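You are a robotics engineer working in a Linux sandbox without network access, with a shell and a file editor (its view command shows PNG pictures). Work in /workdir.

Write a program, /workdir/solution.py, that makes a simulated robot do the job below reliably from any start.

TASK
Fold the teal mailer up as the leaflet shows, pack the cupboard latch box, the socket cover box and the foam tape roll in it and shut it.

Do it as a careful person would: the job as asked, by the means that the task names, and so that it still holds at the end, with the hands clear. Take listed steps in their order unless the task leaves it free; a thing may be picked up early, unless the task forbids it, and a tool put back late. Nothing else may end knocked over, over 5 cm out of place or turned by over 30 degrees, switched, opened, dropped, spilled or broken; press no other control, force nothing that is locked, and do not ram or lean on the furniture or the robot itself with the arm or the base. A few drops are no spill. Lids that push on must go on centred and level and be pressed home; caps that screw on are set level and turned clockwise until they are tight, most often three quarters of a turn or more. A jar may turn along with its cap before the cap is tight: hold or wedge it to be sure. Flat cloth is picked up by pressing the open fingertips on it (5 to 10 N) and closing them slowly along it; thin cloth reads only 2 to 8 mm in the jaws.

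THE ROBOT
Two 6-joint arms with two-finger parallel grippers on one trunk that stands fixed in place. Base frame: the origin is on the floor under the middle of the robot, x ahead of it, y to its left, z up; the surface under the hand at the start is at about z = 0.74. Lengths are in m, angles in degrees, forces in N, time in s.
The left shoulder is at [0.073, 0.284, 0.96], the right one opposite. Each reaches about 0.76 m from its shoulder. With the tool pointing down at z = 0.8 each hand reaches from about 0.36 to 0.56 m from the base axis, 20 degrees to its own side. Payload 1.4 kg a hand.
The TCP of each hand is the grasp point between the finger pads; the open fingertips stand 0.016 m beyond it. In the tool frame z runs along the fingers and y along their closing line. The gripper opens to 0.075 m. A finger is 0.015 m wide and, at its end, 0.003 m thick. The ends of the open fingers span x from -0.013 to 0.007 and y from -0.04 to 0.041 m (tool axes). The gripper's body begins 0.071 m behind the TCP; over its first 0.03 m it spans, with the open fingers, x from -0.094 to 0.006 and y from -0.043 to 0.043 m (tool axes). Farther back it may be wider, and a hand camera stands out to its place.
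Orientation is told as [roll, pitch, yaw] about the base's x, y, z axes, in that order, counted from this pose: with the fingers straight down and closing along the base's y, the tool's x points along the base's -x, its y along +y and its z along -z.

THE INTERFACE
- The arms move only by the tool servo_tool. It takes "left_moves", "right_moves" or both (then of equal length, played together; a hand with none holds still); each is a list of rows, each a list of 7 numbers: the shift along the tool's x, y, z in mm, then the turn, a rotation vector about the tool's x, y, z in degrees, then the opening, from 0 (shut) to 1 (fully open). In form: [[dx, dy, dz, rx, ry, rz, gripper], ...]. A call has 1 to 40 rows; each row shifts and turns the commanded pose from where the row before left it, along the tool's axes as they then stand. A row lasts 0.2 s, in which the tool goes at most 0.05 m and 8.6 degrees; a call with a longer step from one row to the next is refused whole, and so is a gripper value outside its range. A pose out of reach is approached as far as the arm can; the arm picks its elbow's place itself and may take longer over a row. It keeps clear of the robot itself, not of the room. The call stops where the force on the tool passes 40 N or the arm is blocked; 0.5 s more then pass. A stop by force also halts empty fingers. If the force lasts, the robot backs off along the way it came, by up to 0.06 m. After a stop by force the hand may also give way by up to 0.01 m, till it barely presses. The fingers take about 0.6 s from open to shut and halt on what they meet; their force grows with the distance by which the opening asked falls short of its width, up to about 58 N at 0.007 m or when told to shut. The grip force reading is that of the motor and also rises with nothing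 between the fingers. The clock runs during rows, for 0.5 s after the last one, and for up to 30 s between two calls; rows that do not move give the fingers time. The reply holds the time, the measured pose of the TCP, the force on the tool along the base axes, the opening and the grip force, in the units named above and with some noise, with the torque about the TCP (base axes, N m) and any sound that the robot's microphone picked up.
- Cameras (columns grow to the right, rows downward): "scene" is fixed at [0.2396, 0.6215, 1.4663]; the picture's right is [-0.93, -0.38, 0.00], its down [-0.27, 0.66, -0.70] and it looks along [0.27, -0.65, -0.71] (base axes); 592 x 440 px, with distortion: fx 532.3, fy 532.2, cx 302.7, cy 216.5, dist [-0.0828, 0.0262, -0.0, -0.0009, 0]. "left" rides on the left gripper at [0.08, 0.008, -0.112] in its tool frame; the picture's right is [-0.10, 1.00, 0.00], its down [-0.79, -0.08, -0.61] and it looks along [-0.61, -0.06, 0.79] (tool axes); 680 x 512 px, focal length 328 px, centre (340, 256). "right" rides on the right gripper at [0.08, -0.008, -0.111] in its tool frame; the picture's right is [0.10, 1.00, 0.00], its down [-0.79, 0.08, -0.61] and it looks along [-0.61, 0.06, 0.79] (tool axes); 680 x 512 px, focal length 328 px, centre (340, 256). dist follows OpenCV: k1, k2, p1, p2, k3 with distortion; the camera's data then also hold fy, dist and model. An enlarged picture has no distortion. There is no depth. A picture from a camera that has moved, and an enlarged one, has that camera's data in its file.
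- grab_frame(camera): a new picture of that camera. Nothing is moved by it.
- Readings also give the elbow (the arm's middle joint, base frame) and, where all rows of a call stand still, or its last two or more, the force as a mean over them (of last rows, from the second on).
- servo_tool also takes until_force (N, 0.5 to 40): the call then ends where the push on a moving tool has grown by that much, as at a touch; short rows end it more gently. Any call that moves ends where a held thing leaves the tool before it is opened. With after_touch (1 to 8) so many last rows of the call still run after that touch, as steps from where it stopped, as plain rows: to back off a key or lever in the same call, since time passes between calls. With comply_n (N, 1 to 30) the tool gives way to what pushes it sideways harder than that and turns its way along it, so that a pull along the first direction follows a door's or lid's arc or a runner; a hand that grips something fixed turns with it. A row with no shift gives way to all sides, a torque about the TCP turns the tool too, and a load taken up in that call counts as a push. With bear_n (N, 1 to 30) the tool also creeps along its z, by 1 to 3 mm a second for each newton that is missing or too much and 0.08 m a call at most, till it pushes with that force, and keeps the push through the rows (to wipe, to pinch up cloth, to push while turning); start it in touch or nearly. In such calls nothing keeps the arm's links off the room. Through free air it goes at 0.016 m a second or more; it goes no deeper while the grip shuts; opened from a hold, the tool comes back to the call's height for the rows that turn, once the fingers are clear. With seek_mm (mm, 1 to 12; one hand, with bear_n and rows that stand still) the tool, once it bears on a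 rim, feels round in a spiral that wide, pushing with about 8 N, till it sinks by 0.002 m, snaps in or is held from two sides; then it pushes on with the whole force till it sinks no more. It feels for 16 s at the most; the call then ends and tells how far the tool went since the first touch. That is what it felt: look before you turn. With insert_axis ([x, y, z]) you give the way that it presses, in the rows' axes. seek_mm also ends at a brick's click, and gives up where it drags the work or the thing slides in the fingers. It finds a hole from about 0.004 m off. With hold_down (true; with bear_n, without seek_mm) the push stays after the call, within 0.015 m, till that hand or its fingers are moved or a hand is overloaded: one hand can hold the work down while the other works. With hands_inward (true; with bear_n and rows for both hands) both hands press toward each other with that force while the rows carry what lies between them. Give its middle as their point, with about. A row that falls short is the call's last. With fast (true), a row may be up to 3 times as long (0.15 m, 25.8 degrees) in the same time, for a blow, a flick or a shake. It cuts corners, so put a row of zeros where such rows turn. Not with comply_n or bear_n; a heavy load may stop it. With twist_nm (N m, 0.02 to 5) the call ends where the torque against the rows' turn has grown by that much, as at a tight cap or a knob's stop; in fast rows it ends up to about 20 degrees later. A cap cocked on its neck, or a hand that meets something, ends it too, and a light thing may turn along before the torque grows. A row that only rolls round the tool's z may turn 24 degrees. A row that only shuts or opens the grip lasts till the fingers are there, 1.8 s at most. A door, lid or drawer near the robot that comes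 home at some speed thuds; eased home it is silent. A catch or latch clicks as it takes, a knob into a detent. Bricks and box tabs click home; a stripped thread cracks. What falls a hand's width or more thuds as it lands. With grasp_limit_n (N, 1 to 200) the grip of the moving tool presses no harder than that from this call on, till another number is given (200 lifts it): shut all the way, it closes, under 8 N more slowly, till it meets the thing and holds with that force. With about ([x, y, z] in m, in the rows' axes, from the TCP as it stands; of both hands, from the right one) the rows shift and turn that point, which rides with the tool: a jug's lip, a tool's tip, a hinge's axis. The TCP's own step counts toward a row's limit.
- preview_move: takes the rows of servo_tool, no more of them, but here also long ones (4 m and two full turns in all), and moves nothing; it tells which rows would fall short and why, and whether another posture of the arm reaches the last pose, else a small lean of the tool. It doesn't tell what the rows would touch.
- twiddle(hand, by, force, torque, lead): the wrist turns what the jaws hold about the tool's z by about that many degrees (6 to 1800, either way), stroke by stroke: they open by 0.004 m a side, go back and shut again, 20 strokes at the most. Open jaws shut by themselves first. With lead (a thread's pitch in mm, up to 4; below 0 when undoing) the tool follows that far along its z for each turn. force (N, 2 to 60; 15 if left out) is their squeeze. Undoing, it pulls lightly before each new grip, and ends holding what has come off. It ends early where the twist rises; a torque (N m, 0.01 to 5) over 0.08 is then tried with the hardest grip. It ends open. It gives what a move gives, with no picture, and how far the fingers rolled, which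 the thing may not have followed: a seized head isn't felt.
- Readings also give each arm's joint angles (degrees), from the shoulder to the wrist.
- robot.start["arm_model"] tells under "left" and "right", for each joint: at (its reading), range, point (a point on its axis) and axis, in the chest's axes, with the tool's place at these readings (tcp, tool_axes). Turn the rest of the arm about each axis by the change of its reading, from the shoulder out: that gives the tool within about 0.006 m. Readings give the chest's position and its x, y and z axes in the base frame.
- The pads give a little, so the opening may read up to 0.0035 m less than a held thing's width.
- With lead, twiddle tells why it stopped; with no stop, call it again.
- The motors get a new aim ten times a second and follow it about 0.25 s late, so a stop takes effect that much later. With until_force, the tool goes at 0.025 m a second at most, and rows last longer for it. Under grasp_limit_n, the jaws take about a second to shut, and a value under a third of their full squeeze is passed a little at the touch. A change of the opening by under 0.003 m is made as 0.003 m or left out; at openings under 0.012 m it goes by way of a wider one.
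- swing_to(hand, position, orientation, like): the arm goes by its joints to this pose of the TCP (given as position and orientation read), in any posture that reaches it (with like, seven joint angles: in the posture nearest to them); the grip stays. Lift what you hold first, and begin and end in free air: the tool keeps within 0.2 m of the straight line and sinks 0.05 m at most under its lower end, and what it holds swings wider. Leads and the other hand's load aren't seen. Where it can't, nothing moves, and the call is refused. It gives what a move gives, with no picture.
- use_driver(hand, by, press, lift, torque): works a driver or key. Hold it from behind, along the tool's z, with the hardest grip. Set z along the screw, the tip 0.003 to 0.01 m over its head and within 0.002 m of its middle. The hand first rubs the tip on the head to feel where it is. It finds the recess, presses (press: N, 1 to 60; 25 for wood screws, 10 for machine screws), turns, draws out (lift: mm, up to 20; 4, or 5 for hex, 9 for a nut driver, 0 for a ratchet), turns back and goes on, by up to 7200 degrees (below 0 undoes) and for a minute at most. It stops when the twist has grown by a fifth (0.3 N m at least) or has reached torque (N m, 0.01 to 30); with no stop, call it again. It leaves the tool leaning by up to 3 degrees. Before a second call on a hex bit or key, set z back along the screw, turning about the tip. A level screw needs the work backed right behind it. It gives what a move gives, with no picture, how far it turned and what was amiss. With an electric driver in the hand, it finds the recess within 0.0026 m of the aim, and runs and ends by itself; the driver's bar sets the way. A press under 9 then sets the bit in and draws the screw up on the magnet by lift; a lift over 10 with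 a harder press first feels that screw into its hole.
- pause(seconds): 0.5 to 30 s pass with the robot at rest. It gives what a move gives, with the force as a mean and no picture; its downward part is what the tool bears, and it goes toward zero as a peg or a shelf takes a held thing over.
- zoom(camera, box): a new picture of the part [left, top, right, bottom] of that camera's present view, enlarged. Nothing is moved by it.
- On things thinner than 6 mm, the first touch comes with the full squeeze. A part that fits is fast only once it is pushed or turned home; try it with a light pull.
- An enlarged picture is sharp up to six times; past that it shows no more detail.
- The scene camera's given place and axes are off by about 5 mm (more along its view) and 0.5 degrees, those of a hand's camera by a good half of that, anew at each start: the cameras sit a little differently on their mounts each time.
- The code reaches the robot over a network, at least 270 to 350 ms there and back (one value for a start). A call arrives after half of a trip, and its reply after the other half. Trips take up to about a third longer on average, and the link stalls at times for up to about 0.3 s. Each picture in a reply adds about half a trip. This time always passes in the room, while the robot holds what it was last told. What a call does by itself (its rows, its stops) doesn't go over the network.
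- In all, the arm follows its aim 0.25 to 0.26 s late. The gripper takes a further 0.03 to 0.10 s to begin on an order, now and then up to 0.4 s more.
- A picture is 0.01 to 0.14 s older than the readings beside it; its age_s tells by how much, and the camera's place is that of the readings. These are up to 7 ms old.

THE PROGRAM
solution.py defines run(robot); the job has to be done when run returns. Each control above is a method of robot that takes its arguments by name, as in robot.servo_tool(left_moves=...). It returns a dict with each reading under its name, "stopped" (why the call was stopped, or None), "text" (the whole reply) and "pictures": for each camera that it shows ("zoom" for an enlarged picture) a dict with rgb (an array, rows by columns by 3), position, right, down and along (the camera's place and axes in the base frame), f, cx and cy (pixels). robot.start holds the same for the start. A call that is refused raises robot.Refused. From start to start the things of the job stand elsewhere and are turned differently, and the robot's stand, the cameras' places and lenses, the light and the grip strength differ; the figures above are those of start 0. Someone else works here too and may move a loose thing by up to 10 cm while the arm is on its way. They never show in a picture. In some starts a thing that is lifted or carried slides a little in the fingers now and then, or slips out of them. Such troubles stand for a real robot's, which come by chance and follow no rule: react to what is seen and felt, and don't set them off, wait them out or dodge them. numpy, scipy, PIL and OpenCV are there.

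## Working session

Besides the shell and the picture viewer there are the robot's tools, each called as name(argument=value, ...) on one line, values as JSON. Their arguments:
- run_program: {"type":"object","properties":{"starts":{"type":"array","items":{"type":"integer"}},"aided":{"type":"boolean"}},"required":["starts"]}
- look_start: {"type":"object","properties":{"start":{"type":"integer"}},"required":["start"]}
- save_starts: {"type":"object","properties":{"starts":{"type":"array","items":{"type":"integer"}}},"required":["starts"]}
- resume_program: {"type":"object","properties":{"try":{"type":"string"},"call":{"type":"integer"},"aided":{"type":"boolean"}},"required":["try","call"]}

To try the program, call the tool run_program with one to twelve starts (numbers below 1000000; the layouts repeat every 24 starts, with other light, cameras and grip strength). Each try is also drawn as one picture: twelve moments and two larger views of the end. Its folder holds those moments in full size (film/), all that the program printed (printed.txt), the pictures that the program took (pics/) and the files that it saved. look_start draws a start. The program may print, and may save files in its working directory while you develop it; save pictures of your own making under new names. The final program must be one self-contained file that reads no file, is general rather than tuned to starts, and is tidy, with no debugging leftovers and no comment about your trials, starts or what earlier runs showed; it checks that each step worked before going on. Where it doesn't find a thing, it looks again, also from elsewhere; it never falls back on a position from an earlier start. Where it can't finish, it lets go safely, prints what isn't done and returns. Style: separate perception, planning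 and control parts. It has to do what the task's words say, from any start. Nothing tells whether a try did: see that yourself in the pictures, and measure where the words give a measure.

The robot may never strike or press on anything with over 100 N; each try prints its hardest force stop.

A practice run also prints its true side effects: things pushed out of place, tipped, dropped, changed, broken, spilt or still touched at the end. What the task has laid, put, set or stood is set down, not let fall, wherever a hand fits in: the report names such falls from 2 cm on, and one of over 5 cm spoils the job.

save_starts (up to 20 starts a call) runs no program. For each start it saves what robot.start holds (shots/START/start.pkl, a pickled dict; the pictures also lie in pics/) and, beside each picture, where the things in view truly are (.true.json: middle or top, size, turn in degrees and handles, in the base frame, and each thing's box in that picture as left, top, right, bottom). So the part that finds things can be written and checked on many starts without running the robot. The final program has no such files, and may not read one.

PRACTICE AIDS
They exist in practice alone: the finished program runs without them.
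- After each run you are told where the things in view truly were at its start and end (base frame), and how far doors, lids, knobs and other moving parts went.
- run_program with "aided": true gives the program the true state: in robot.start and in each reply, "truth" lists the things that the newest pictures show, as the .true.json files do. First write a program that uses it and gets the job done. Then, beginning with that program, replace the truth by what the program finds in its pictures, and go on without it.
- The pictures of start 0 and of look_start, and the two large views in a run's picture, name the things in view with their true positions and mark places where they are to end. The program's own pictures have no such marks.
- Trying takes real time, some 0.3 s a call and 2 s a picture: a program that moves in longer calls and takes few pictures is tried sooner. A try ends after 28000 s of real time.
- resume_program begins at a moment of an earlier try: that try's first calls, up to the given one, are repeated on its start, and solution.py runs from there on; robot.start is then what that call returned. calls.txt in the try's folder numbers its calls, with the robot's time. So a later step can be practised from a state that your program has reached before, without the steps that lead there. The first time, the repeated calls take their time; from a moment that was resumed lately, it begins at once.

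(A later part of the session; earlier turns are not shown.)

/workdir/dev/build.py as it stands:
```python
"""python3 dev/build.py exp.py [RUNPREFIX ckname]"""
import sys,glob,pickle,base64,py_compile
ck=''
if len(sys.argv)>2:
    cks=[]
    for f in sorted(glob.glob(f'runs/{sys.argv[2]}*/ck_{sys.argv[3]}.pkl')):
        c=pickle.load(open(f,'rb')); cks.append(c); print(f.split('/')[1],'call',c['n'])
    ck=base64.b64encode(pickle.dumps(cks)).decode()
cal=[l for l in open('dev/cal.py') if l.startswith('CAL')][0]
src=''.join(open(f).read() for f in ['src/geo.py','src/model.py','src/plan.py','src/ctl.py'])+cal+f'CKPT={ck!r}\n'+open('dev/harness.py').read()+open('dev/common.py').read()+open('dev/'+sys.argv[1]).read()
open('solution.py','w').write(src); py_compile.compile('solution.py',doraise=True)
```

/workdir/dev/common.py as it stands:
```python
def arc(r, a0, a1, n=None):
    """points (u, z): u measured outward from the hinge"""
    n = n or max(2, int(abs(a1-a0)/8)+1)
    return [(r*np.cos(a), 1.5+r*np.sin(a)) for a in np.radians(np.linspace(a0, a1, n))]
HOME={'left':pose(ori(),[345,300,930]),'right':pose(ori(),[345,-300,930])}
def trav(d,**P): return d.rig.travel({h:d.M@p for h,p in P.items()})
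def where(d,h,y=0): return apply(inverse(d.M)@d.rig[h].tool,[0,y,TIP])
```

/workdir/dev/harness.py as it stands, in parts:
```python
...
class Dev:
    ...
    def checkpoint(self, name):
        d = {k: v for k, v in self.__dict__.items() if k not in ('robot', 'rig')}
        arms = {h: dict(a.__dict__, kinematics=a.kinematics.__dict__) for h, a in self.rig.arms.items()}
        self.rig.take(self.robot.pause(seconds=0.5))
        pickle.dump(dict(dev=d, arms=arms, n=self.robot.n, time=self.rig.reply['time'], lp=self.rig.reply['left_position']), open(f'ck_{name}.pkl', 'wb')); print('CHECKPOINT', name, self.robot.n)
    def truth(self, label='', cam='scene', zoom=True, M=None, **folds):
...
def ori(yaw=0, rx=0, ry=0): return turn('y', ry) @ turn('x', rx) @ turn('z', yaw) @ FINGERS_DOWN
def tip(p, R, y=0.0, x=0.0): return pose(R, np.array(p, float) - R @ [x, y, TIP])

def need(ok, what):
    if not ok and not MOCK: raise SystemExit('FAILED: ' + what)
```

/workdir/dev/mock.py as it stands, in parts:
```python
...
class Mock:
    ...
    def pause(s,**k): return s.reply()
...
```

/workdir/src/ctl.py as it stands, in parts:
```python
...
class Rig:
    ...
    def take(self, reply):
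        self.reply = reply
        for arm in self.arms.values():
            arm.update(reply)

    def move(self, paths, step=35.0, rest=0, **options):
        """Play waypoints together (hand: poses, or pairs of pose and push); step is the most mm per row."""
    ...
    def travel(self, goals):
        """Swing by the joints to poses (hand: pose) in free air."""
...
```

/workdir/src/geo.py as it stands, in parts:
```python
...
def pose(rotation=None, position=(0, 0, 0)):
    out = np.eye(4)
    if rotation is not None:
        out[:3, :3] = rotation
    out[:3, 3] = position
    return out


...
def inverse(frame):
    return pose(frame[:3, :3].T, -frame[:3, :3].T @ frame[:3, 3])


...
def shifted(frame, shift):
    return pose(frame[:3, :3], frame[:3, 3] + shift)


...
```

resume_program(try="020_start10", call=35, aided=true)

```text
start 10: the program crashed; ended at 112 s after 10 calls; force stops 0; side effects: kit mailer is still touched; picture: runs/023_start10/film.png
truly, at the start (base frame, m): teal mailer middle [0.379, -0.05, 0.741], turned -86.0 degrees; cupboard latch box middle [0.507, 0.376, 0.749], turned -176.0 degrees; teal mailer inside top [0.382, -0.049, 0.743], turned -86.0 degrees; socket cover box middle [0.301, -0.363, 0.748], turned 26.0 degrees; foam tape roll middle [0.462, -0.394, 0.748], turned 134.0 degrees; teal mailer left front ear middle [0.281, 0.057, 0.741], turned to -0.0 degrees (shut 90.0, open 0.0); teal mailer right inner wall middle [0.394, -0.258, 0.741], turned to 0.0 degrees (shut 90.0, open 0.0); teal mailer right wall top middle [0.391, -0.219, 0.741], turned to 0.0 degrees (shut 90.0, open 0.0); teal mailer front wall middle [0.289, -0.056, 0.741], turned to -0.0 degrees (shut 90.0, open 0.0); teal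 mailer right outer wall middle [0.388, -0.179, 0.741], turned to -0.0 degrees (shut 90.0, open 0.0); teal mailer left outer wall middle [0.369, 0.08, 0.741], turned to -0.0 degrees (shut 90.0, open 0.0); teal mailer right front ear middle [0.298, -0.17, 0.741], turned to -0.0 degrees (shut 90.0, open 0.0); teal mailer left wall top middle [0.366, 0.12, 0.741], turned to 0.0 degrees (shut 90.0, open 0.0); teal mailer left inner wall middle [0.363, 0.159, 0.741], turned to 0.0 degrees (shut 90.0, open 0.0); teal mailer right back ear middle [0.476, -0.157, 0.741], turned to 0.0 degrees (shut 90.0, open 0.0); teal mailer left back ear middle [0.459, 0.071, 0.741], turned to 0.0 degrees (shut 90.0, open 0.0)
truly, at the end (base frame, m): teal mailer middle [0.417, -0.017, 0.741], turned 3.0 degrees; cupboard latch box middle [0.507, 0.376, 0.749], turned -176.0 degrees; teal mailer inside top [0.417, -0.013, 0.743], turned 3.0 degrees; teal mailer back wall middle [0.412, 0.073, 0.741], turned to 0.0 degrees (shut 90.0, open 0.0); teal mailer front wall middle [0.422, -0.107, 0.742], turned to 0.1 degrees (shut 90.0, open 0.0); teal mailer left front ear middle [0.308, -0.113, 0.742], turned to 0.0 degrees (shut 90.0, open 0.0); teal mailer left back ear middle [0.298, 0.065, 0.742], turned to 0.0 degrees (shut 90.0, open 0.0); teal mailer left outer wall middle [0.287, -0.025, 0.741], turned to 0.0 degrees (shut 90.0, open 0.0); teal mailer right back ear middle [0.525, 0.078, 0.742], turned to 0.0 degrees (shut 90.0, open 0.0); teal mailer right outer wall middle [0.547, -0.01, 0.741], turned to 0.0 degrees (shut 90.0, open 0.0); teal mailer lid middle [0.406, 0.162, 0.741], turned to -0.0 degrees (shut 90.0, open 0.0); teal mailer left wall top middle [0.247, -0.027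, 0.742], turned to -0.0 degrees (shut 90.0, open 0.0); teal mailer right front ear middle [0.536, -0.099, 0.742], turned to 0.0 degrees (shut 90.0, open 0.0); teal mailer left lid wing middle [0.297, 0.155, 0.742], turned to 0.0 degrees (shut 90.0, open 0.0); teal mailer right wall top middle [0.586, -0.007, 0.742], turned to 0.0 degrees (shut 90.0, open 0.0); teal mailer left inner wall middle [0.208, -0.029, 0.741], turned to -0.0 degrees (shut 90.0, open 0.0)
truly, parts that move: teal mailer left front ear turns from 90 (shut) to 0 (open) degrees: -0 at the start, -0 to -0 on the way, 0 at the end; teal mailer right inner wall turns from 90 (shut) to 0 (open) degrees: 0 at the start, 0 to 0 on the way, 0 at the end; teal mailer right wall top turns from 90 (shut) to 0 (open) degrees: 0 at the start, 0 to 0 on the way, 0 at the end; teal mailer front wall turns from 90 (shut) to 0 (open) degrees: -0 at the start, -0 to 0.1 on the way, 0.1 at the end; teal mailer right outer wall turns from 90 (shut) to 0 (open) degrees: -0 at the start, -0 to -0 on the way, 0 at the end; teal mailer left outer wall turns from 90 (shut) to 0 (open) degrees: -0 at the start, -0 to -0 on the way, 0 at the end; teal mailer right front ear turns from 90 (shut) to 0 (open) degrees: -0 at the start, -0 to -0 on the way, 0 at the end; teal mailer left wall top turns from 90 (shut) to 0 (open) degrees: 0 at the start, 0 to 0 on the way, -0 at the end
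    t=99.3 l aim [20. 20.  2.] d [ 3.2  0.2 -2.1] ang 1.0 F [-1.4 -1.8 17.5] w 0.0
  [held] [417. -17.] 93.3  
    t=108.3 r aim [-87.  40.  52.] d [24.1 -4.   8.6] ang 4.8 F [-0.4  0.7 -2.1] w 40.0
  [lifted] [417. -17.] 93.3  
  [released] [417. -17.] 93.3  
FAILED: lift
```

```bash
cd /workdir; cat >> dev/common.py <<'E'
def hold(d,h,p,R,N=16,say=False):
    d.rig[h].opening=0; trav(d,**{h:tip([p[0],p[1],110],R)})
    d.move(**{h:[tip([*p,15],R)]},g=0)
    d.move(**{h:[tip([*p,2],R),(tip([*p,2],R),[0,0,-N])]},step=5,say=say)
def unhold(d,h,up=110):
    A=inverse(d.M)@d.rig[h].aim; d.move(**{h:[A,shifted(A,[0,0,20]),A@pose(None,[0,0,-up])]})
E
cat > dev/e1.py <<'E'
def run(robot):
    d=Dev(robot); rig=d.rig
    hold(d,'left',(20,20),ori(-90,-15,25))
    g=40; rig['right'].opening=g; first=True
    for tilt,D,N,split,sp in [(14,2,9,1,4),(14,5,9,1,4),(14,5,9,0,4),(14,5,6,0,4),(14,5,12,0,4),(6,5,9,0,4),(6,5,6,0,4),(25,5,9,0,4),(40,5,9,0,4),(14,5,9,0,12),(14,5,6,0,12),(14,8,9,0,4),(55,5,9,0,4)]:
        R=ori(-90,0,-tilt); F=lambda x,z: tip([x,40,z],R,y=-g/2)
        if first: trav(d,right=F(-140,60)); first=False
        d.move(right=[F(-140,20),F(-140,10)],g=g)
        A=[(F(-139,0),[0,0,-D]),(F(-126,0),[0,0,-D]),(F(-125,0),[N,0,-D])]; B=[(F(-124,0),[N,0,0]),(F(-124,12),[N,0,1])]
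        d.move(right=A[:2],step=6); p0=where(d,'right',-g/2); p1=''
        if split: d.move(right=A[2:]); p1=where(d,'right',-g/2); d.move(right=B,step=sp)
        else: d.move(right=A[2:]+B,step=sp)
        print(tilt,D,N,split,sp,p0,p1,where(d,'right',-g/2),end=''); d.truth('',cam='right')
        d.move(right=[inverse(d.M)@rig['right'].aim,F(-140,18)],step=10)
E
python3 dev/build.py e1.py 020 placed && python3 dev/mock.py 020 placed | grep '??'
```

```text
020_start10 call 35
```

resume_program(try="020_start10", call=35, aided=true)

```text
start 10: the program ran to its end; ended at 223 s after 71 calls; force stops 1, the hardest at 40 N; side effects: none; picture: runs/024_start10/film.png
truly, at the start (base frame, m): teal mailer middle [0.379, -0.05, 0.741], turned -86.0 degrees; cupboard latch box middle [0.507, 0.376, 0.749], turned -176.0 degrees; teal mailer inside top [0.382, -0.049, 0.743], turned -86.0 degrees; socket cover box middle [0.301, -0.363, 0.748], turned 26.0 degrees; foam tape roll middle [0.462, -0.394, 0.748], turned 134.0 degrees; teal mailer left front ear middle [0.281, 0.057, 0.741], turned to -0.0 degrees (shut 90.0, open 0.0); teal mailer right inner wall middle [0.394, -0.258, 0.741], turned to 0.0 degrees (shut 90.0, open 0.0); teal mailer right wall top middle [0.391, -0.219, 0.741], turned to 0.0 degrees (shut 90.0, open 0.0); teal mailer front wall middle [0.289, -0.056, 0.741], turned to -0.0 degrees (shut 90.0, open 0.0); teal mailer right outer wall middle [0.388, -0.179, 0.741], turned to -0.0 degrees (shut 90.0, open 0.0); teal mailer left outer wall middle [0.369, 0.08, 0.741], turned to -0.0 degrees (shut 90.0, open 0.0); teal mailer right front ear middle [0.298, -0.17, 0.741], turned to -0.0 degrees (shut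 90.0, open 0.0); teal mailer left wall top middle [0.366, 0.12, 0.741], turned to 0.0 degrees (shut 90.0, open 0.0); teal mailer left inner wall middle [0.363, 0.159, 0.741], turned to 0.0 degrees (shut 90.0, open 0.0); teal mailer right back ear middle [0.476, -0.157, 0.741], turned to 0.0 degrees (shut 90.0, open 0.0); teal mailer left back ear middle [0.459, 0.071, 0.741], turned to 0.0 degrees (shut 90.0, open 0.0)
truly, at the end (base frame, m): teal mailer middle [0.417, -0.016, 0.742], turned 3.0 degrees; cupboard latch box middle [0.507, 0.376, 0.749], turned -176.0 degrees; teal mailer inside top [0.417, -0.012, 0.743], turned 3.0 degrees; teal mailer back wall middle [0.412, 0.075, 0.742], turned to 0.0 degrees (shut 90.0, open 0.0); teal mailer front wall middle [0.422, -0.106, 0.742], turned to 0.3 degrees (shut 90.0, open 0.0); teal mailer left front ear middle [0.308, -0.111, 0.742], turned to 0.1 degrees (shut 90.0, open 0.0); teal mailer left back ear middle [0.299, 0.067, 0.742], turned to 0.0 degrees (shut 90.0, open 0.0); teal mailer left outer wall middle [0.287, -0.023, 0.742], turned to 0.1 degrees (shut 90.0, open 0.0); teal mailer right back ear middle [0.526, 0.079, 0.742], turned to 0.0 degrees (shut 90.0, open 0.0); teal mailer right outer wall middle [0.547, -0.009, 0.742], turned to 0.0 degrees (shut 90.0, open 0.0); teal mailer left wall top middle [0.247, -0.025, 0.742], turned to -0.0 degrees (shut 90.0, open 0.0); teal mailer lid middle [0.408, 0.163, 0.742], turned to -0.0 degrees (shut 90.0, open 0.0); teal mailer right front ear middle [0.535, -0.099, 0.742], turned to 0.0 degrees (shut 90.0, open 0.0); teal mailer left lid wing middle [0.299, 0.157, 0.742], turned to 0.0 degrees (shut 90.0, open 0.0); teal mailer right wall top middle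 [0.587, -0.007, 0.742], turned to -0.0 degrees (shut 90.0, open 0.0); teal mailer left inner wall middle [0.208, -0.027, 0.742], turned to -0.0 degrees (shut 90.0, open 0.0)
truly, parts that move: teal mailer left front ear turns from 90 (shut) to 0 (open) degrees: -0 at the start, -0 to 0.1 on the way, 0.1 at the end; teal mailer right inner wall turns from 90 (shut) to 0 (open) degrees: 0 at the start, 0 to 0 on the way, 0 at the end; teal mailer right wall top turns from 90 (shut) to 0 (open) degrees: 0 at the start, 0 to 0 on the way, -0 at the end; teal mailer front wall turns from 90 (shut) to 0 (open) degrees: -0 at the start, -0 to 6.6 on the way, 0.3 at the end; teal mailer right outer wall turns from 90 (shut) to 0 (open) degrees: -0 at the start, -0 to -0 on the way, 0 at the end; teal mailer left outer wall turns from 90 (shut) to 0 (open) degrees: -0 at the start, -0 to 0.2 on the way, 0.1 at the end; teal mailer right front ear turns from 90 (shut) to 0 (open) degrees: -0 at the start, -0 to -0 on the way, 0 at the end; teal mailer left wall top turns from 90 (shut) to 0 (open) degrees: 0 at the start, 0 to 0 on the way, -0 at the end
14 2 9 1 4 [-130.7   40.4   -0.2] [-122.8   39.8    1.1] [-122.2   39.7   10.1]  [] [417. -17.] 93.3  front=7
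14 5 9 1 4 [-139.    44.    -0.3] [-123.    41.8    0.5] [-122.4   41.8    8.1]  [] [417. -17.] 93.3  front=5
14 5 9 0 4 [-139.7   43.    -0.5]  [-122.1   40.9    9. ]  [] [417. -17.] 93.3  front=6
14 5 6 0 4 [-138.9   43.2   -0.3]  [-123.3   41.6    8.1]  [] [417. -17.] 93.3  front=6
14 5 12 0 4 [-139.5   44.    -0.4]  [-120.7   42.3    7.7]  [] [417. -16.] 93.3  front=5
6 5 9 0 4 [-138.6   42.    -0.7]  [-122.4   40.9    7.7]  [] [417. -16.] 92.9  front=6
6 5 6 0 4 [-137.8   42.7   -1. ]  [-123.5   41.9    7.6]  [] [417. -16.] 92.9  front=5
25 5 9 0 4 [-138.9   43.6    0.3]  [-123.1   42.1    8.3]  [] [417. -16.] 92.9  front=5
40 5 9 0 4 [-139.1   41.8    1. ]  [-123.    40.5    9.2]  [] [417. -16.] 92.9  front=3
14 5 9 0 12 [-139.9   43.2   -0.2]  [-122.3   40.8    6.8]  [] [417. -16.] 92.9  front=5
14 5 6 0 12 [-139.    43.9   -0.4]  [-123.3   41.5    6.7]  [] [417. -16.] 92.9  front=5
14 8 9 0 4 [-139.2   43.6   -0.8]  [-121.9   42.5    6.9]  [] [417. -15.] 92.9  front=5
     ~ 220.6 stopped in row 6 (right hand): the force on the tool passed its limit at 40 N (the readings are from after the stop); the commanded pose is now the measured one
STOPPED stopped in row 6 (right hand): the force on the tool passed its limit at 40 N (the readings are from after the stop); the commanded pose is now the measured one
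55 5 9 0 4 [-137.9   40.8    1.4]  [-129.1   39.     3.3]  [] [417. -16.] 92.9
```

```bash
cd /workdir; cat > dev/e1.py <<'E'
def run(robot):
    d=Dev(robot); rig=d.rig
    hold(d,'left',(20,20),ori(-90,-15,25))
    g=40; rig['right'].opening=g; N=9; D=5
    R=ori(-90,0,-12); F=lambda x,z,R=R,g=g: tip([x,40,z],R,y=-g/2)
    trav(d,right=F(-138,60)); d.move(right=[F(-138,10)],g=g)
    d.move(right=[(F(-137,0),[0,0,-D])],step=6)
    d.move(right=[(F(-126,0),[0,0,-D]),(F(-125,0),[N,0,-D]),(F(-124,0),[N,0,0])]+[(F(-54-u,z-1.5),[N*(1-z/100),0,1.]) for u,z in arc(70.5,8,42)],step=6,say=True); d.truth('lifted',front=42)
    R2=ori(-90,0,-35); F2=lambda x,z: tip([x,40,z],R2)
    d.move(right=[F(-110,46),F(-135,40)],step=12); d.truth('released'); need(d.folds['front']>15,'lift')
    d.move(right=[F2(-140,30),F2(-122,14)],step=15,g=0); d.truth('under')
    a0=15
    for a in (60,90,100,106):
        d.move(right=[F2(-54-u,z) for u,z in arc(60,a0,a)],step=10,say=True); d.truth(f'arc {a}',front=a); a0=a
    d.move(right=F2(-90,65),step=10); d.truth('off')
    unhold(d,'left'); rig.travel(HOME)
    rig.take(d.robot.pause(seconds=10)); d.truth('later')
    d.checkpoint('front')
    hold(d,'right',(-10,20),ori(-90,-10,-12)); d.truth('held')
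    rig['left'].opening=g; N=5
    R=ori(-90,0,12); F=lambda x,z,R=R,g=g: tip([x,10,z],R,y=g/2)
    trav(d,left=F(310,60)); d.move(left=[F(310,10)],g=g)
    d.move(left=[(F(309,0),[0,0,-D])],step=6)
    d.move(left=[(F(298,0),[0,0,-D]),(F(297,0),[-N-2,0,-D]),(F(297,0),[-N,0,0])]+[(F(54+u,z-1.5),[-N*(1-z/200),0,.5]) for u,z in arc(243,2,14,5)],step=9,say=True); d.truth('lifted',back=14)
    d.move(left=[(F(54+u,z-1.5),[-3,0,.5]) for u,z in arc(241,16,28,3)],step=12,say=True); d.truth('lifted',back=28)
    d.move(left=[F(270,112),F(315,100)],step=15); d.truth('released')
    d.checkpoint('bl')
E
python3 dev/build.py e1.py 020 placed && python3 dev/mock.py 020 placed | grep '??'
```

```text
020_start10 call 35
   ?? t=125 {'lbodyz': -22}
```

resume_program(try="020_start10", call=35, aided=true)

```text
start 10: the program crashed; ended at 113 s after 10 calls; force stops 0; side effects: kit mailer is still touched; picture: runs/025_start10/film.png
truly, at the start (base frame, m): teal mailer middle [0.379, -0.05, 0.741], turned -86.0 degrees; cupboard latch box middle [0.507, 0.376, 0.749], turned -176.0 degrees; teal mailer inside top [0.382, -0.049, 0.743], turned -86.0 degrees; socket cover box middle [0.301, -0.363, 0.748], turned 26.0 degrees; foam tape roll middle [0.462, -0.394, 0.748], turned 134.0 degrees; teal mailer left front ear middle [0.281, 0.057, 0.741], turned to -0.0 degrees (shut 90.0, open 0.0); teal mailer right inner wall middle [0.394, -0.258, 0.741], turned to 0.0 degrees (shut 90.0, open 0.0); teal mailer right wall top middle [0.391, -0.219, 0.741], turned to 0.0 degrees (shut 90.0, open 0.0); teal mailer front wall middle [0.289, -0.056, 0.741], turned to -0.0 degrees (shut 90.0, open 0.0); teal mailer right outer wall middle [0.388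, -0.179, 0.741], turned to -0.0 degrees (shut 90.0, open 0.0); teal mailer left outer wall middle [0.369, 0.08, 0.741], turned to -0.0 degrees (shut 90.0, open 0.0); teal mailer right front ear middle [0.298, -0.17, 0.741], turned to -0.0 degrees (shut 90.0, open 0.0); teal mailer left wall top middle [0.366, 0.12, 0.741], turned to 0.0 degrees (shut 90.0, open 0.0); teal mailer left inner wall middle [0.363, 0.159, 0.741], turned to 0.0 degrees (shut 90.0, open 0.0); teal mailer right back ear middle [0.476, -0.157, 0.741], turned to 0.0 degrees (shut 90.0, open 0.0); teal mailer left back ear middle [0.459, 0.071, 0.741], turned to 0.0 degrees (shut 90.0, open 0.0)
truly, at the end (base frame, m): teal mailer middle [0.417, -0.017, 0.741], turned 3.0 degrees; cupboard latch box middle [0.507, 0.376, 0.749], turned -176.0 degrees; teal mailer inside top [0.417, -0.013, 0.743], turned 3.0 degrees; teal mailer back wall middle [0.411, 0.073, 0.741], turned to 0.0 degrees (shut 90.0, open 0.0); teal mailer front wall middle [0.422, -0.107, 0.742], turned to 0.0 degrees (shut 90.0, open 0.0); teal mailer left front ear middle [0.308, -0.113, 0.742], turned to 0.0 degrees (shut 90.0, open 0.0); teal mailer left back ear middle [0.298, 0.065, 0.742], turned to 0.0 degrees (shut 90.0, open 0.0); teal mailer left outer wall middle [0.287, -0.025, 0.741], turned to 0.0 degrees (shut 90.0, open 0.0); teal mailer right back ear middle [0.525, 0.078, 0.742], turned to 0.0 degrees (shut 90.0, open 0.0); teal mailer left wall top middle [0.247, -0.027, 0.742], turned to -0.0 degrees (shut 90.0, open 0.0); teal mailer right outer wall middle [0.547, -0.009, 0.741], turned to 0.0 degrees (shut 90.0, open 0.0); teal mailer lid middle [0.406, 0.162, 0.742], turned to -0.0 degrees (shut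 90.0, open 0.0); teal mailer right front ear middle [0.536, -0.099, 0.742], turned to 0.0 degrees (shut 90.0, open 0.0); teal mailer left lid wing middle [0.297, 0.155, 0.742], turned to 0.0 degrees (shut 90.0, open 0.0); teal mailer left inner wall middle [0.208, -0.029, 0.741], turned to -0.0 degrees (shut 90.0, open 0.0); teal mailer right wall top middle [0.586, -0.007, 0.742], turned to 0.0 degrees (shut 90.0, open 0.0)
truly, parts that move: teal mailer left front ear turns from 90 (shut) to 0 (open) degrees: -0 at the start, -0 to -0 on the way, 0 at the end; teal mailer right inner wall turns from 90 (shut) to 0 (open) degrees: 0 at the start, 0 to 0 on the way, 0 at the end; teal mailer right wall top turns from 90 (shut) to 0 (open) degrees: 0 at the start, 0 to 0 on the way, 0 at the end; teal mailer front wall turns from 90 (shut) to 0 (open) degrees: -0 at the start, -0 to -0 on the way, 0 at the end; teal mailer right outer wall turns from 90 (shut) to 0 (open) degrees: -0 at the start, -0 to -0 on the way, 0 at the end; teal mailer left outer wall turns from 90 (shut) to 0 (open) degrees: -0 at the start, -0 to -0 on the way, 0 at the end; teal mailer right front ear turns from 90 (shut) to 0 (open) degrees: -0 at the start, -0 to -0 on the way, 0 at the end; teal mailer left wall top turns from 90 (shut) to 0 (open) degrees: 0 at the start, 0 to 0 on the way, -0 at the end
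    t=109.6 r aim [-87.  40.  51.] d [24.7 -3.2  4.3] ang 5.2 F [-0.8  0.6 -2.4] w 40.0
  [lifted] [417. -17.] 93.3  
  [released] [417. -17.] 93.3  
FAILED: lift
```

```bash
cd /workdir; cat > dev/e1.py <<'E'
def run(robot):
    d=Dev(robot); rig=d.rig
    hold(d,'left',(20,20),ori(-90,-15,25))
    g=40; rig['right'].opening=g; N=9; D=5
    R=ori(-90,0,-12); F=lambda x,z,R=R,g=g: tip([x,40,z],R,y=-g/2)
    trav(d,right=F(-138,60)); d.move(right=[F(-138,10)],g=g)
    d.move(right=[(F(-137,0),[0,0,-D])],step=6); print(where(d,'right',-g/2))
    d.move(right=[(F(-126,0),[0,0,-D]),(F(-125,0),[N,0,-D]),(F(-124,0),[N,0,0])],step=6); print(where(d,'right',-g/2)); d.robot.zoom(camera='right',box=[220,150,420,300])
    for u,z in arc(70.5,8,42,7):
        d.move(right=(F(-54-u,z-1.5),[N*(1-z/100),0,1.]),step=6); print(np.array([-54-u,z-1.5]),where(d,'right',-g/2),end=''); d.truth('',cam='right')
E
python3 dev/build.py e1.py 020 placed
```

```text
020_start10 call 35
```

resume_program(try="020_start10", call=35, aided=true)

```text
start 10: the program ran to its end; ended at 121 s after 22 calls; force stops 0; side effects: kit mailer is still touched; picture: runs/026_start10/film.png
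truly, at the start (base frame, m): teal mailer middle [0.379, -0.05, 0.741], turned -86.0 degrees; cupboard latch box middle [0.507, 0.376, 0.749], turned -176.0 degrees; teal mailer inside top [0.382, -0.049, 0.743], turned -86.0 degrees; socket cover box middle [0.301, -0.363, 0.748], turned 26.0 degrees; foam tape roll middle [0.462, -0.394, 0.748], turned 134.0 degrees; teal mailer left front ear middle [0.281, 0.057, 0.741], turned to -0.0 degrees (shut 90.0, open 0.0); teal mailer right inner wall middle [0.394, -0.258, 0.741], turned to 0.0 degrees (shut 90.0, open 0.0); teal mailer right wall top middle [0.391, -0.219, 0.741], turned to 0.0 degrees (shut 90.0, open 0.0); teal mailer front wall middle [0.289, -0.056, 0.741], turned to -0.0 degrees (shut 90.0, open 0.0); teal mailer right outer wall middle [0.388, -0.179, 0.741], turned to -0.0 degrees (shut 90.0, open 0.0); teal mailer left outer wall middle [0.369, 0.08, 0.741], turned to -0.0 degrees (shut 90.0, open 0.0); teal mailer right front ear middle [0.298, -0.17, 0.741], turned to -0.0 degrees (shut 90.0, open 0.0); teal mailer left wall top middle [0.366, 0.12, 0.741], turned to 0.0 degrees (shut 90.0, open 0.0); teal mailer left inner wall middle [0.363, 0.159, 0.741], turned to 0.0 degrees (shut 90.0, open 0.0); teal mailer right back ear middle [0.476, -0.157, 0.741], turned to 0.0 degrees (shut 90.0, open 0.0); teal mailer left back ear middle [0.459, 0.071, 0.741], turned to 0.0 degrees (shut 90.0, open 0.0)
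truly, at the end (base frame, m): teal mailer middle [0.417, -0.017, 0.741], turned 3.0 degrees; cupboard latch box middle [0.507, 0.376, 0.749], turned -176.0 degrees; teal mailer inside top [0.417, -0.013, 0.743], turned 3.0 degrees; foam tape roll middle [0.462, -0.395, 0.748], turned 133.0 degrees; teal mailer back wall middle [0.412, 0.074, 0.741], turned to 0.0 degrees (shut 90.0, open 0.0); teal mailer front wall middle [0.422, -0.107, 0.742], turned to 0.0 degrees (shut 90.0, open 0.0); teal mailer left front ear middle [0.308, -0.113, 0.742], turned to 0.0 degrees (shut 90.0, open 0.0); teal mailer left back ear middle [0.298, 0.065, 0.742], turned to 0.0 degrees (shut 90.0, open 0.0); teal mailer left outer wall middle [0.287, -0.025, 0.741], turned to 0.0 degrees (shut 90.0, open 0.0); teal mailer right back ear middle [0.525, 0.079, 0.742], turned to 0.0 degrees (shut 90.0, open 0.0); teal mailer right outer wall middle [0.547, -0.009, 0.741], turned to 0.0 degrees (shut 90.0, open 0.0); teal mailer left wall top middle [0.247, -0.027, 0.742], turned to -0.0 degrees (shut 90.0, open 0.0); teal mailer lid middle [0.406, 0.162, 0.742], turned to -0.0 degrees (shut 90.0, open 0.0); teal mailer right front ear middle [0.536, -0.099, 0.742], turned to 0.0 degrees (shut 90.0, open 0.0); teal mailer left lid wing middle [0.298, 0.155, 0.742], turned to 0.0 degrees (shut 90.0, open 0.0); teal mailer left inner wall middle [0.208, -0.029, 0.741], turned to -0.0 degrees (shut 90.0, open 0.0)
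truly, parts that move: teal mailer left front ear turns from 90 (shut) to 0 (open) degrees: -0 at the start, -0 to -0 on the way, 0 at the end; teal mailer right inner wall turns from 90 (shut) to 0 (open) degrees: 0 at the start, 0 to 0 on the way, 0 at the end; teal mailer right wall top turns from 90 (shut) to 0 (open) degrees: 0 at the start, 0 to 0 on the way, 0 at the end; teal mailer front wall turns from 90 (shut) to 0 (open) degrees: -0 at the start, -0 to 9.9 on the way, 0 at the end; teal mailer right outer wall turns from 90 (shut) to 0 (open) degrees: -0 at the start, -0 to -0 on the way, 0 at the end; teal mailer left outer wall turns from 90 (shut) to 0 (open) degrees: -0 at the start, -0 to -0 on the way, 0 at the end; teal mailer right front ear turns from 90 (shut) to 0 (open) degrees: -0 at the start, -0 to -0 on the way, 0 at the end; teal mailer left wall top turns from 90 (shut) to 0 (open) degrees: 0 at the start, 0 to 0 on the way, -0 at the end
[-140.8   40.2   -0.6]
[-122.9   39.6    1. ]
[-123.8    9.8] [-122.8   39.6    6.6]  [] [417. -17.] 93.3  front=4
[-122.5   16.7] [-122.4   39.7   13.5]  [] [417. -17.] 93.3  front=10
[-120.5   23.3] [-89.   40.7  27.6]  [] [417. -17.] 93.3  
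[-117.9   29.8] [-86.7  37.   34. ]  [] [417. -17.] 93.3  
[-114.6   36. ] [-86.   36.   40.2]  [] [417. -17.] 93.3  
[-110.8   41.8] [-83.7  35.9  46. ]  [] [417. -17.] 93.3  
[-106.4   47.2] [-81.3  36.9  50.5]  [] [417. -17.] 93.3
```

```bash
cd /workdir; cat > dev/e1.py <<'E'
def run(robot):
    d=Dev(robot); rig=d.rig
    hold(d,'left',(20,20),ori(-90,-15,25),22)
    g=40; rig['right'].opening=g; D=5
    trav(d,right=tip([-138,40,60],ori(-90,0,-12),y=-g/2))
    for N,a0,rot in ((13,12,0),(13,28,1),(9,28,1),(16,12,0),(9,10,.5)):
        F=lambda x,z,a=0: tip([x,40,z],ori(-90,0,-a0+rot*a),y=-g/2)
        d.move(right=[F(-138,25),F(-138,10)],g=g)
        d.move(right=[(F(-137,0),[0,0,-D])],step=6)
        d.move(right=[(F(-126,0),[0,0,-D]),(F(-124,0),[N,0,-D]),(F(-123,0),[N,0,0])],step=6); print(N,a0,rot,where(d,'right',-g/2))
        for a in (8,13,18,24,32):
            c,s=np.cos(np.radians(a)),np.sin(np.radians(a))
            d.move(right=(F(-54-68*c,68*s,a),[N*c+2*s,0,-N*s+2*c]),step=6); print(a,where(d,'right',-g/2),inverse(d.M)[:3,:3]@rig['right'].force,end=''); d.truth('',cam='right')
            if d.folds['front']<1: break
        else: break
        d.move(right=[F(-122,25),F(-138,25)],step=10)
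E
python3 dev/build.py e1.py 020 placed
```

```text
020_start10 call 35
```

resume_program(try="020_start10", call=35, aided=true)

```text
start 10: the program ran to its end; ended at 117 s after 17 calls; force stops 0; side effects: kit mailer is still touched; kit mailer front is still touched; picture: runs/027_start10/film.png
truly, at the start (base frame, m): teal mailer middle [0.379, -0.05, 0.741], turned -86.0 degrees; cupboard latch box middle [0.507, 0.376, 0.749], turned -176.0 degrees; teal mailer inside top [0.382, -0.049, 0.743], turned -86.0 degrees; socket cover box middle [0.301, -0.363, 0.748], turned 26.0 degrees; foam tape roll middle [0.462, -0.394, 0.748], turned 134.0 degrees; teal mailer left front ear middle [0.281, 0.057, 0.741], turned to -0.0 degrees (shut 90.0, open 0.0); teal mailer right inner wall middle [0.394, -0.258, 0.741], turned to 0.0 degrees (shut 90.0, open 0.0); teal mailer right wall top middle [0.391, -0.219, 0.741], turned to 0.0 degrees (shut 90.0, open 0.0); teal mailer front wall middle [0.289, -0.056, 0.741], turned to -0.0 degrees (shut 90.0, open 0.0); teal mailer right outer wall middle [0.388, -0.179, 0.741], turned to -0.0 degrees (shut 90.0, open 0.0); teal mailer left outer wall middle [0.369, 0.08, 0.741], turned to -0.0 degrees (shut 90.0, open 0.0); teal mailer right front ear middle [0.298, -0.17, 0.741], turned to -0.0 degrees (shut 90.0, open 0.0); teal mailer left wall top middle [0.366, 0.12, 0.741], turned to 0.0 degrees (shut 90.0, open 0.0); teal mailer left inner wall middle [0.363, 0.159, 0.741], turned to 0.0 degrees (shut 90.0, open 0.0); teal mailer right back ear middle [0.476, -0.157, 0.741], turned to 0.0 degrees (shut 90.0, open 0.0); teal mailer left back ear middle [0.459, 0.071, 0.741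], turned to 0.0 degrees (shut 90.0, open 0.0)
truly, at the end (base frame, m): teal mailer middle [0.417, -0.015, 0.741], turned 3.0 degrees; cupboard latch box middle [0.507, 0.376, 0.749], turned -176.0 degrees; teal mailer inside top [0.416, -0.011, 0.743], turned 3.0 degrees; foam tape roll middle [0.462, -0.395, 0.748], turned 133.0 degrees; teal mailer front wall middle [0.421, -0.103, 0.751], turned to 15.3 degrees (shut 90.0, open 0.0); teal mailer back wall middle [0.412, 0.076, 0.741], turned to 0.0 degrees (shut 90.0, open 0.0); teal mailer left front ear middle [0.307, -0.108, 0.751], turned to 0.0 degrees (shut 90.0, open 0.0); teal mailer left back ear middle [0.299, 0.069, 0.742], turned to 0.1 degrees (shut 90.0, open 0.0); teal mailer left outer wall middle [0.287, -0.021, 0.742], turned to 0.1 degrees (shut 90.0, open 0.0); teal mailer right back ear middle [0.526, 0.08, 0.742], turned to 0.0 degrees (shut 90.0, open 0.0); teal mailer right outer wall middle [0.546, -0.008, 0.742], turned to 0.5 degrees (shut 90.0, open 0.0); teal mailer lid middle [0.408, 0.165, 0.742], turned to -0.0 degrees (shut 90.0, open 0.0); teal mailer left wall top middle [0.247, -0.022, 0.742], turned to -0.1 degrees (shut 90.0, open 0.0); teal mailer right front ear middle [0.534, -0.097, 0.751], turned to 0.0 degrees (shut 90.0, open 0.0); teal mailer left lid wing middle [0.299, 0.159, 0.742], turned to 0.1 degrees (shut 90.0, open 0.0); teal mailer left inner wall middle [0.208, -0.024, 0.742], turned to -0.1 degrees (shut 90.0, open 0.0)
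truly, parts that move: teal mailer left front ear turns from 90 (shut) to 0 (open) degrees: -0 at the start, -0 to -0 on the way, 0 at the end; teal mailer right inner wall turns from 90 (shut) to 0 (open) degrees: 0 at the start, 0 to 0 on the way, 0 at the end; teal mailer right wall top turns from 90 (shut) to 0 (open) degrees: 0 at the start, 0 to 0 on the way, 0 at the end; teal mailer front wall turns from 90 (shut) to 0 (open) degrees: -0 at the start, -0 to 15.3 on the way, 15.3 at the end; teal mailer right outer wall turns from 90 (shut) to 0 (open) degrees: -0 at the start, -0 to 0.5 on the way, 0.5 at the end; teal mailer left outer wall turns from 90 (shut) to 0 (open) degrees: -0 at the start, -0 to 0.1 on the way, 0.1 at the end; teal mailer right front ear turns from 90 (shut) to 0 (open) degrees: -0 at the start, -0 to -0 on the way, 0 at the end; teal mailer left wall top turns from 90 (shut) to 0 (open) degrees: 0 at the start, -0.1 to 0 on the way, -0.1 at the end
13 12 0 [-121.4   41.1    0.8]
8 [-118.7   41.7    4.6] [-12.2   0.2  -3.4]  [] [417. -15.] 92.9  front=2
13 [-120.6   41.1    8.9] [-13.3  -0.4  -1.9]  [] [417. -15.] 92.9  front=6
18 [-120.3   41.2   11.7] [-12.4  -0.3  -2.5]  [] [417. -15.] 92.9  front=8
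24 [-119.8   41.6   14.7] [-12.9  -0.   -1.7]  [] [417. -15.] 92.9  front=11
32 [-118.1   41.9   20.1] [-14.2   7.4  -1.2]  [] [417. -15.] 92.9  front=15
```

```bash
cd /workdir; cat > dev/e1.py <<'E'
def run(robot):
    d=Dev(robot); rig=d.rig
    hold(d,'left',(20,20),ori(-90,-15,25),22)
    g=40; rig['right'].opening=g; D=5; N=13
    R=ori(-90,0,-12); F=lambda x,z: tip([x,40,z],R,y=-g/2)
    trav(d,right=F(-138,60)); d.move(right=[F(-138,10)],g=g)
    d.move(right=[(F(-137,0),[0,0,-D])],step=6)
    d.move(right=[(F(-126,0),[0,0,-D]),(F(-124,0),[N,0,-D]),(F(-123,0),[N,0,0])],step=6)
    for a,n,v in ((10,13,1),(18,13,1),(25,12,0),(32,11,-1),(40,10,-2),(46,8,-2)):
        c,s=np.cos(np.radians(a)),np.sin(np.radians(a))
        d.move(right=(F(-54-68*c,68*s),[n,0,v]),step=6); print(a,where(d,'right',-g/2),inverse(d.M)[:3,:3]@rig['right'].force,end=''); d.truth('',cam='right')
        need(d.folds['front']>1,'slip')
    R2=ori(-90,0,-35); F2=lambda x,z: tip([x,40,z],R2)
    d.move(right=[F(-105,48),F(-135,40)],step=12); d.truth('released'); need(d.folds['front']>12,'lift')
    d.move(right=[F2(-140,30),F2(-122,12)],step=15,g=0); d.truth('under')
    a0=12
    for a in (60,90,105,115):
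        d.move(right=[F2(-54-u,z) for u,z in arc(60,a0,a)],step=10,say=True); d.truth(f'arc {a}',front=a); a0=a
    d.move(right=F2(-90,65),step=10); d.truth('off')
    unhold(d,'left'); rig.travel(HOME)
    rig.take(d.robot.pause(seconds=10)); d.truth('later')
    d.checkpoint('front')
    hold(d,'right',(-10,20),ori(-90,-10,-12)); d.truth('held')
    rig['left'].opening=g; N=7
    R=ori(-90,0,12); F=lambda x,z,R=R,g=g: tip([x,10,z],R,y=g/2)
    trav(d,left=F(310,60)); d.move(left=[F(310,10)],g=g)
    d.move(left=[(F(309,0),[0,0,-D])],step=6)
    d.move(left=[(F(298,0),[0,0,-D]),(F(297,0),[-N-2,0,-D]),(F(297,0),[-N,0,0])],step=9)
    for a in (5,10,15,20,28):
        u,z=arc(241,a,a)[0]; d.move(left=(F(54+u,z-1.5),[-N*(1-z/200),0,1]),step=9); print(a,where(d,'left',g/2),inverse(d.M)[:3,:3]@rig['left'].force,end=''); d.truth('',back=a)
    d.move(left=[F(270,112),F(315,100)],step=15); d.truth('released')
    d.checkpoint('bl')
E
python3 dev/build.py e1.py 020 placed
```

```text
020_start10 call 35
```

resume_program(try="020_start10", call=35, aided=true)

```text
start 10: the program crashed; ended at 122 s after 21 calls; force stops 0; side effects: kit mailer is still touched; picture: runs/028_start10/film.png
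truly, at the start (base frame, m): teal mailer middle [0.379, -0.05, 0.741], turned -86.0 degrees; cupboard latch box middle [0.507, 0.376, 0.749], turned -176.0 degrees; teal mailer inside top [0.382, -0.049, 0.743], turned -86.0 degrees; socket cover box middle [0.301, -0.363, 0.748], turned 26.0 degrees; foam tape roll middle [0.462, -0.394, 0.748], turned 134.0 degrees; teal mailer left front ear middle [0.281, 0.057, 0.741], turned to -0.0 degrees (shut 90.0, open 0.0); teal mailer right inner wall middle [0.394, -0.258, 0.741], turned to 0.0 degrees (shut 90.0, open 0.0); teal mailer right wall top middle [0.391, -0.219, 0.741], turned to 0.0 degrees (shut 90.0, open 0.0); teal mailer front wall middle [0.289, -0.056, 0.741], turned to -0.0 degrees (shut 90.0, open 0.0); teal mailer right outer wall middle [0.388, -0.179, 0.741], turned to -0.0 degrees (shut 90.0, open 0.0); teal mailer left outer wall middle [0.369, 0.08, 0.741], turned to -0.0 degrees (shut 90.0, open 0.0); teal mailer right front ear middle [0.298, -0.17, 0.741], turned to -0.0 degrees (shut 90.0, open 0.0); teal mailer left wall top middle [0.366, 0.12, 0.741], turned to 0.0 degrees (shut 90.0, open 0.0); teal mailer left inner wall middle [0.363, 0.159, 0.741], turned to 0.0 degrees (shut 90.0, open 0.0); teal mailer right back ear middle [0.476, -0.157, 0.741], turned to 0.0 degrees (shut 90.0, open 0.0); teal mailer left back ear middle [0.459, 0.071, 0.741], turned to 0.0 degrees (shut 90.0, open 0.0)
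truly, at the end (base frame, m): teal mailer middle [0.417, -0.014, 0.741], turned 3.0 degrees; cupboard latch box middle [0.507, 0.376, 0.749], turned -176.0 degrees; teal mailer inside top [0.416, -0.01, 0.743], turned 3.0 degrees; teal mailer back wall middle [0.412, 0.077, 0.741], turned to 0.0 degrees (shut 90.0, open 0.0); teal mailer front wall middle [0.421, -0.104, 0.744], turned to 4.0 degrees (shut 90.0, open 0.0); teal mailer left front ear middle [0.307, -0.108, 0.744], turned to 0.0 degrees (shut 90.0, open 0.0); teal mailer left back ear middle [0.299, 0.07, 0.742], turned to 0.1 degrees (shut 90.0, open 0.0); teal mailer left outer wall middle [0.287, -0.02, 0.742], turned to 0.1 degrees (shut 90.0, open 0.0); teal mailer right back ear middle [0.526, 0.08, 0.742], turned to 0.0 degrees (shut 90.0, open 0.0); teal mailer right outer wall middle [0.546, -0.008, 0.742], turned to 0.6 degrees (shut 90.0, open 0.0); teal mailer left wall top middle [0.247, -0.022, 0.742], turned to -0.1 degrees (shut 90.0, open 0.0); teal mailer lid middle [0.408, 0.165, 0.742], turned to -0.0 degrees (shut 90.0, open 0.0); teal mailer right front ear middle [0.534, -0.098, 0.744], turned to 0.0 degrees (shut 90.0, open 0.0); teal mailer left lid wing middle [0.3, 0.16, 0.742], turned to 0.1 degrees (shut 90.0, open 0.0); teal mailer left inner wall middle [0.208, -0.024, 0.742], turned to -0.1 degrees (shut 90.0, open 0.0); teal mailer right wall top middle [0.586, -0.006, 0.742], turned to 0.0 degrees (shut 90.0, open 0.0)
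truly, parts that move: teal mailer left front ear turns from 90 (shut) to 0 (open) degrees: -0 at the start, -0 to -0 on the way, 0 at the end; teal mailer right inner wall turns from 90 (shut) to 0 (open) degrees: 0 at the start, 0 to 0 on the way, 0 at the end; teal mailer right wall top turns from 90 (shut) to 0 (open) degrees: 0 at the start, 0 to 0 on the way, 0 at the end; teal mailer front wall turns from 90 (shut) to 0 (open) degrees: -0 at the start, -0 to 17.9 on the way, 4 at the end; teal mailer right outer wall turns from 90 (shut) to 0 (open) degrees: -0 at the start, -0 to 0.6 on the way, 0.6 at the end; teal mailer left outer wall turns from 90 (shut) to 0 (open) degrees: -0 at the start, -0 to 0.1 on the way, 0.1 at the end; teal mailer right front ear turns from 90 (shut) to 0 (open) degrees: -0 at the start, -0 to -0 on the way, 0 at the end; teal mailer left wall top turns from 90 (shut) to 0 (open) degrees: 0 at the start, -0.1 to 0 on the way, -0.1 at the end
10 [-117.7   42.4    9. ] [-12.1  -0.7  -3.3]  [] [417. -15.] 92.9  front=6
18 [-118.    41.7   18.2] [-15.1   2.2  -4.1]  [] [417. -14.] 92.9  front=13
25 [-117.9   41.7   24. ] [-11.5   0.4  -1.2]  [] [417. -14.] 92.9  front=18
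    t=115.2 r aim [-92.  40.  40.] d [44.1  1.8  6.5] ang 8.7 F [-2.3  7.7 -0.2] w 40.0
32 [-66.7  41.2  39.6] [-2.3  7.7 -0.2]  [] [417. -14.] 92.9  front=4
    t=117.0 r aim [-87.  40.  48.] d [47.7 -5.3  8.9] ang 10.3 F [-1.8  4.6 -1.7] w 40.0
40 [-57.4  34.2  49.2] [-1.8  4.6 -1.7]  [] [417. -14.] 92.9  front=4
    t=118.8 r aim [-82.  40.  53.] d [38.6 -3.3  4. ] ang 8.1 F [-3.1  6.3 -1.3] w 40.0
46 [-61.8  36.3  50.2] [-3.1  6.3 -1.3]  [] [417. -14.] 92.9  front=4
  [released] [417. -14.] 92.9  front=4
FAILED: lift
```

```bash
cd /workdir; cat > dev/e1.py <<'E'
def polar(h,sg,r,a,Fr=0,Ft=0):
    """tip (x,z) and push for hinge at X=h, panel pointing to sg"""
    c,s=np.cos(np.radians(a)),np.sin(np.radians(a))
    return (h+sg*r*c,r*s),[-sg*(Fr*c+Ft*s),0,-Fr*s+Ft*c]
def run(robot):
    d=Dev(robot); rig=d.rig
    H=ori(-90,-15,25); hold(d,'left',(0,20),H,24); HP=lambda n:(tip([0,20,2],H),[-n,0,-24])
    g=40; rig['right'].opening=g; D=5; N=16
    R=ori(-90,0,-12); F=lambda x,z: tip([x,40,z],R,y=-g/2)
    trav(d,right=F(-138,60)); d.move(right=[F(-138,10)],g=g)
    d.move(right=[(F(-137,0),[0,0,-D])],step=6)
    d.move(right=[(F(-126,0),[0,0,-D]),(F(-124,0),[N/2,0,-D]),(F(-121,0),[N,0,-D]),(F(-121,0),[N,0,0])],left=[HP(0),HP(0),HP(9)],step=6)
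    for a in (10,18,24,30,36):
        p,f=polar(-54,-1,67,a,N,min(5,.27*a)+1.5)
        d.move(right=(F(*p),f),step=6); print(a,where(d,'right',-g/2),inverse(d.M)[:3,:3]@rig['right'].force,end=''); d.truth('',cam='right')
        if d.folds['front']<a/3: break
    d.move(right=[F(-115,40),F(-140,35)],left=HP(0),step=12); d.truth('released'); need(d.folds['front']>3,'lift')
    g=22; R2=ori(-90,0,-35); F2=lambda x,z: tip([x,25,z],R2,y=-g/2); rig['right'].opening=g
    d.move(right=[F2(-142,20),F2(-140,2)],step=10); 
    d.move(right=[F2(-120,2)],step=8); d.truth('under')
    a0=12
    for a in (30,60,90,100,110):
        d.move(right=[(F2(*p),f) for b in np.linspace(a0,a,3) for p,f in [polar(-54,-1,60,b,0,min(6,.3*b))]],step=10); q=where(d,'right',-g/2); print(a,q,round(np.degrees(np.arctan2(q[2],-54-q[0]))),inverse(d.M)[:3,:3]@rig['right'].force,end=''); d.truth('',front=a); a0=a
    d.move(right=[F2(-50,58),F2(-80,60),F2(-110,100)],step=10); d.truth('off')
    unhold(d,'left'); rig.travel(HOME)
    rig.take(d.robot.pause(seconds=10)); d.truth('later')
    d.checkpoint('front')
    hold(d,'right',(-10,20),ori(-90,-10,-12)); d.truth('held')
    g=40; rig['left'].opening=g; N=7
    R=ori(-90,0,12); F=lambda x,z,R=R,g=g: tip([x,10,z],R,y=g/2)
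    trav(d,left=F(310,60)); d.move(left=[F(310,10)],g=g)
    d.move(left=[(F(309,0),[0,0,-D])],step=6)
    d.move(left=[(F(298,0),[0,0,-D]),(F(297,0),[-N-2,0,-D]),(F(297,0),[-N,0,0])],step=9)
    for a in (5,10,15,20,25,30,35):
        p,f=polar(54,1,241-a*.3,a,N,1.5); d.move(left=(F(*p),f),step=9); print(a,where(d,'left',g/2),inverse(d.M)[:3,:3]@rig['left'].force,end=''); d.truth('',back=a)
    d.move(left=[F(265,130),F(315,120)],step=15); d.truth('released')
    d.checkpoint('bl')
E
python3 dev/build.py e1.py 020 placed;  python3 dev/mock.py 020 placed | grep '??'
```

```text
020_start10 call 35
   ?? t=108 {'hands': 22}
   ?? t=110 {'arms': 160, 'hands': 2}
   ?? t=122 {'hands': 17}
   ?? t=123 {'hands': 7}
   ?? t=124 {'hands': 3}
   ?? t=128 {'hands': 9}
   ?? t=132 {'lbodyz': -43}
```

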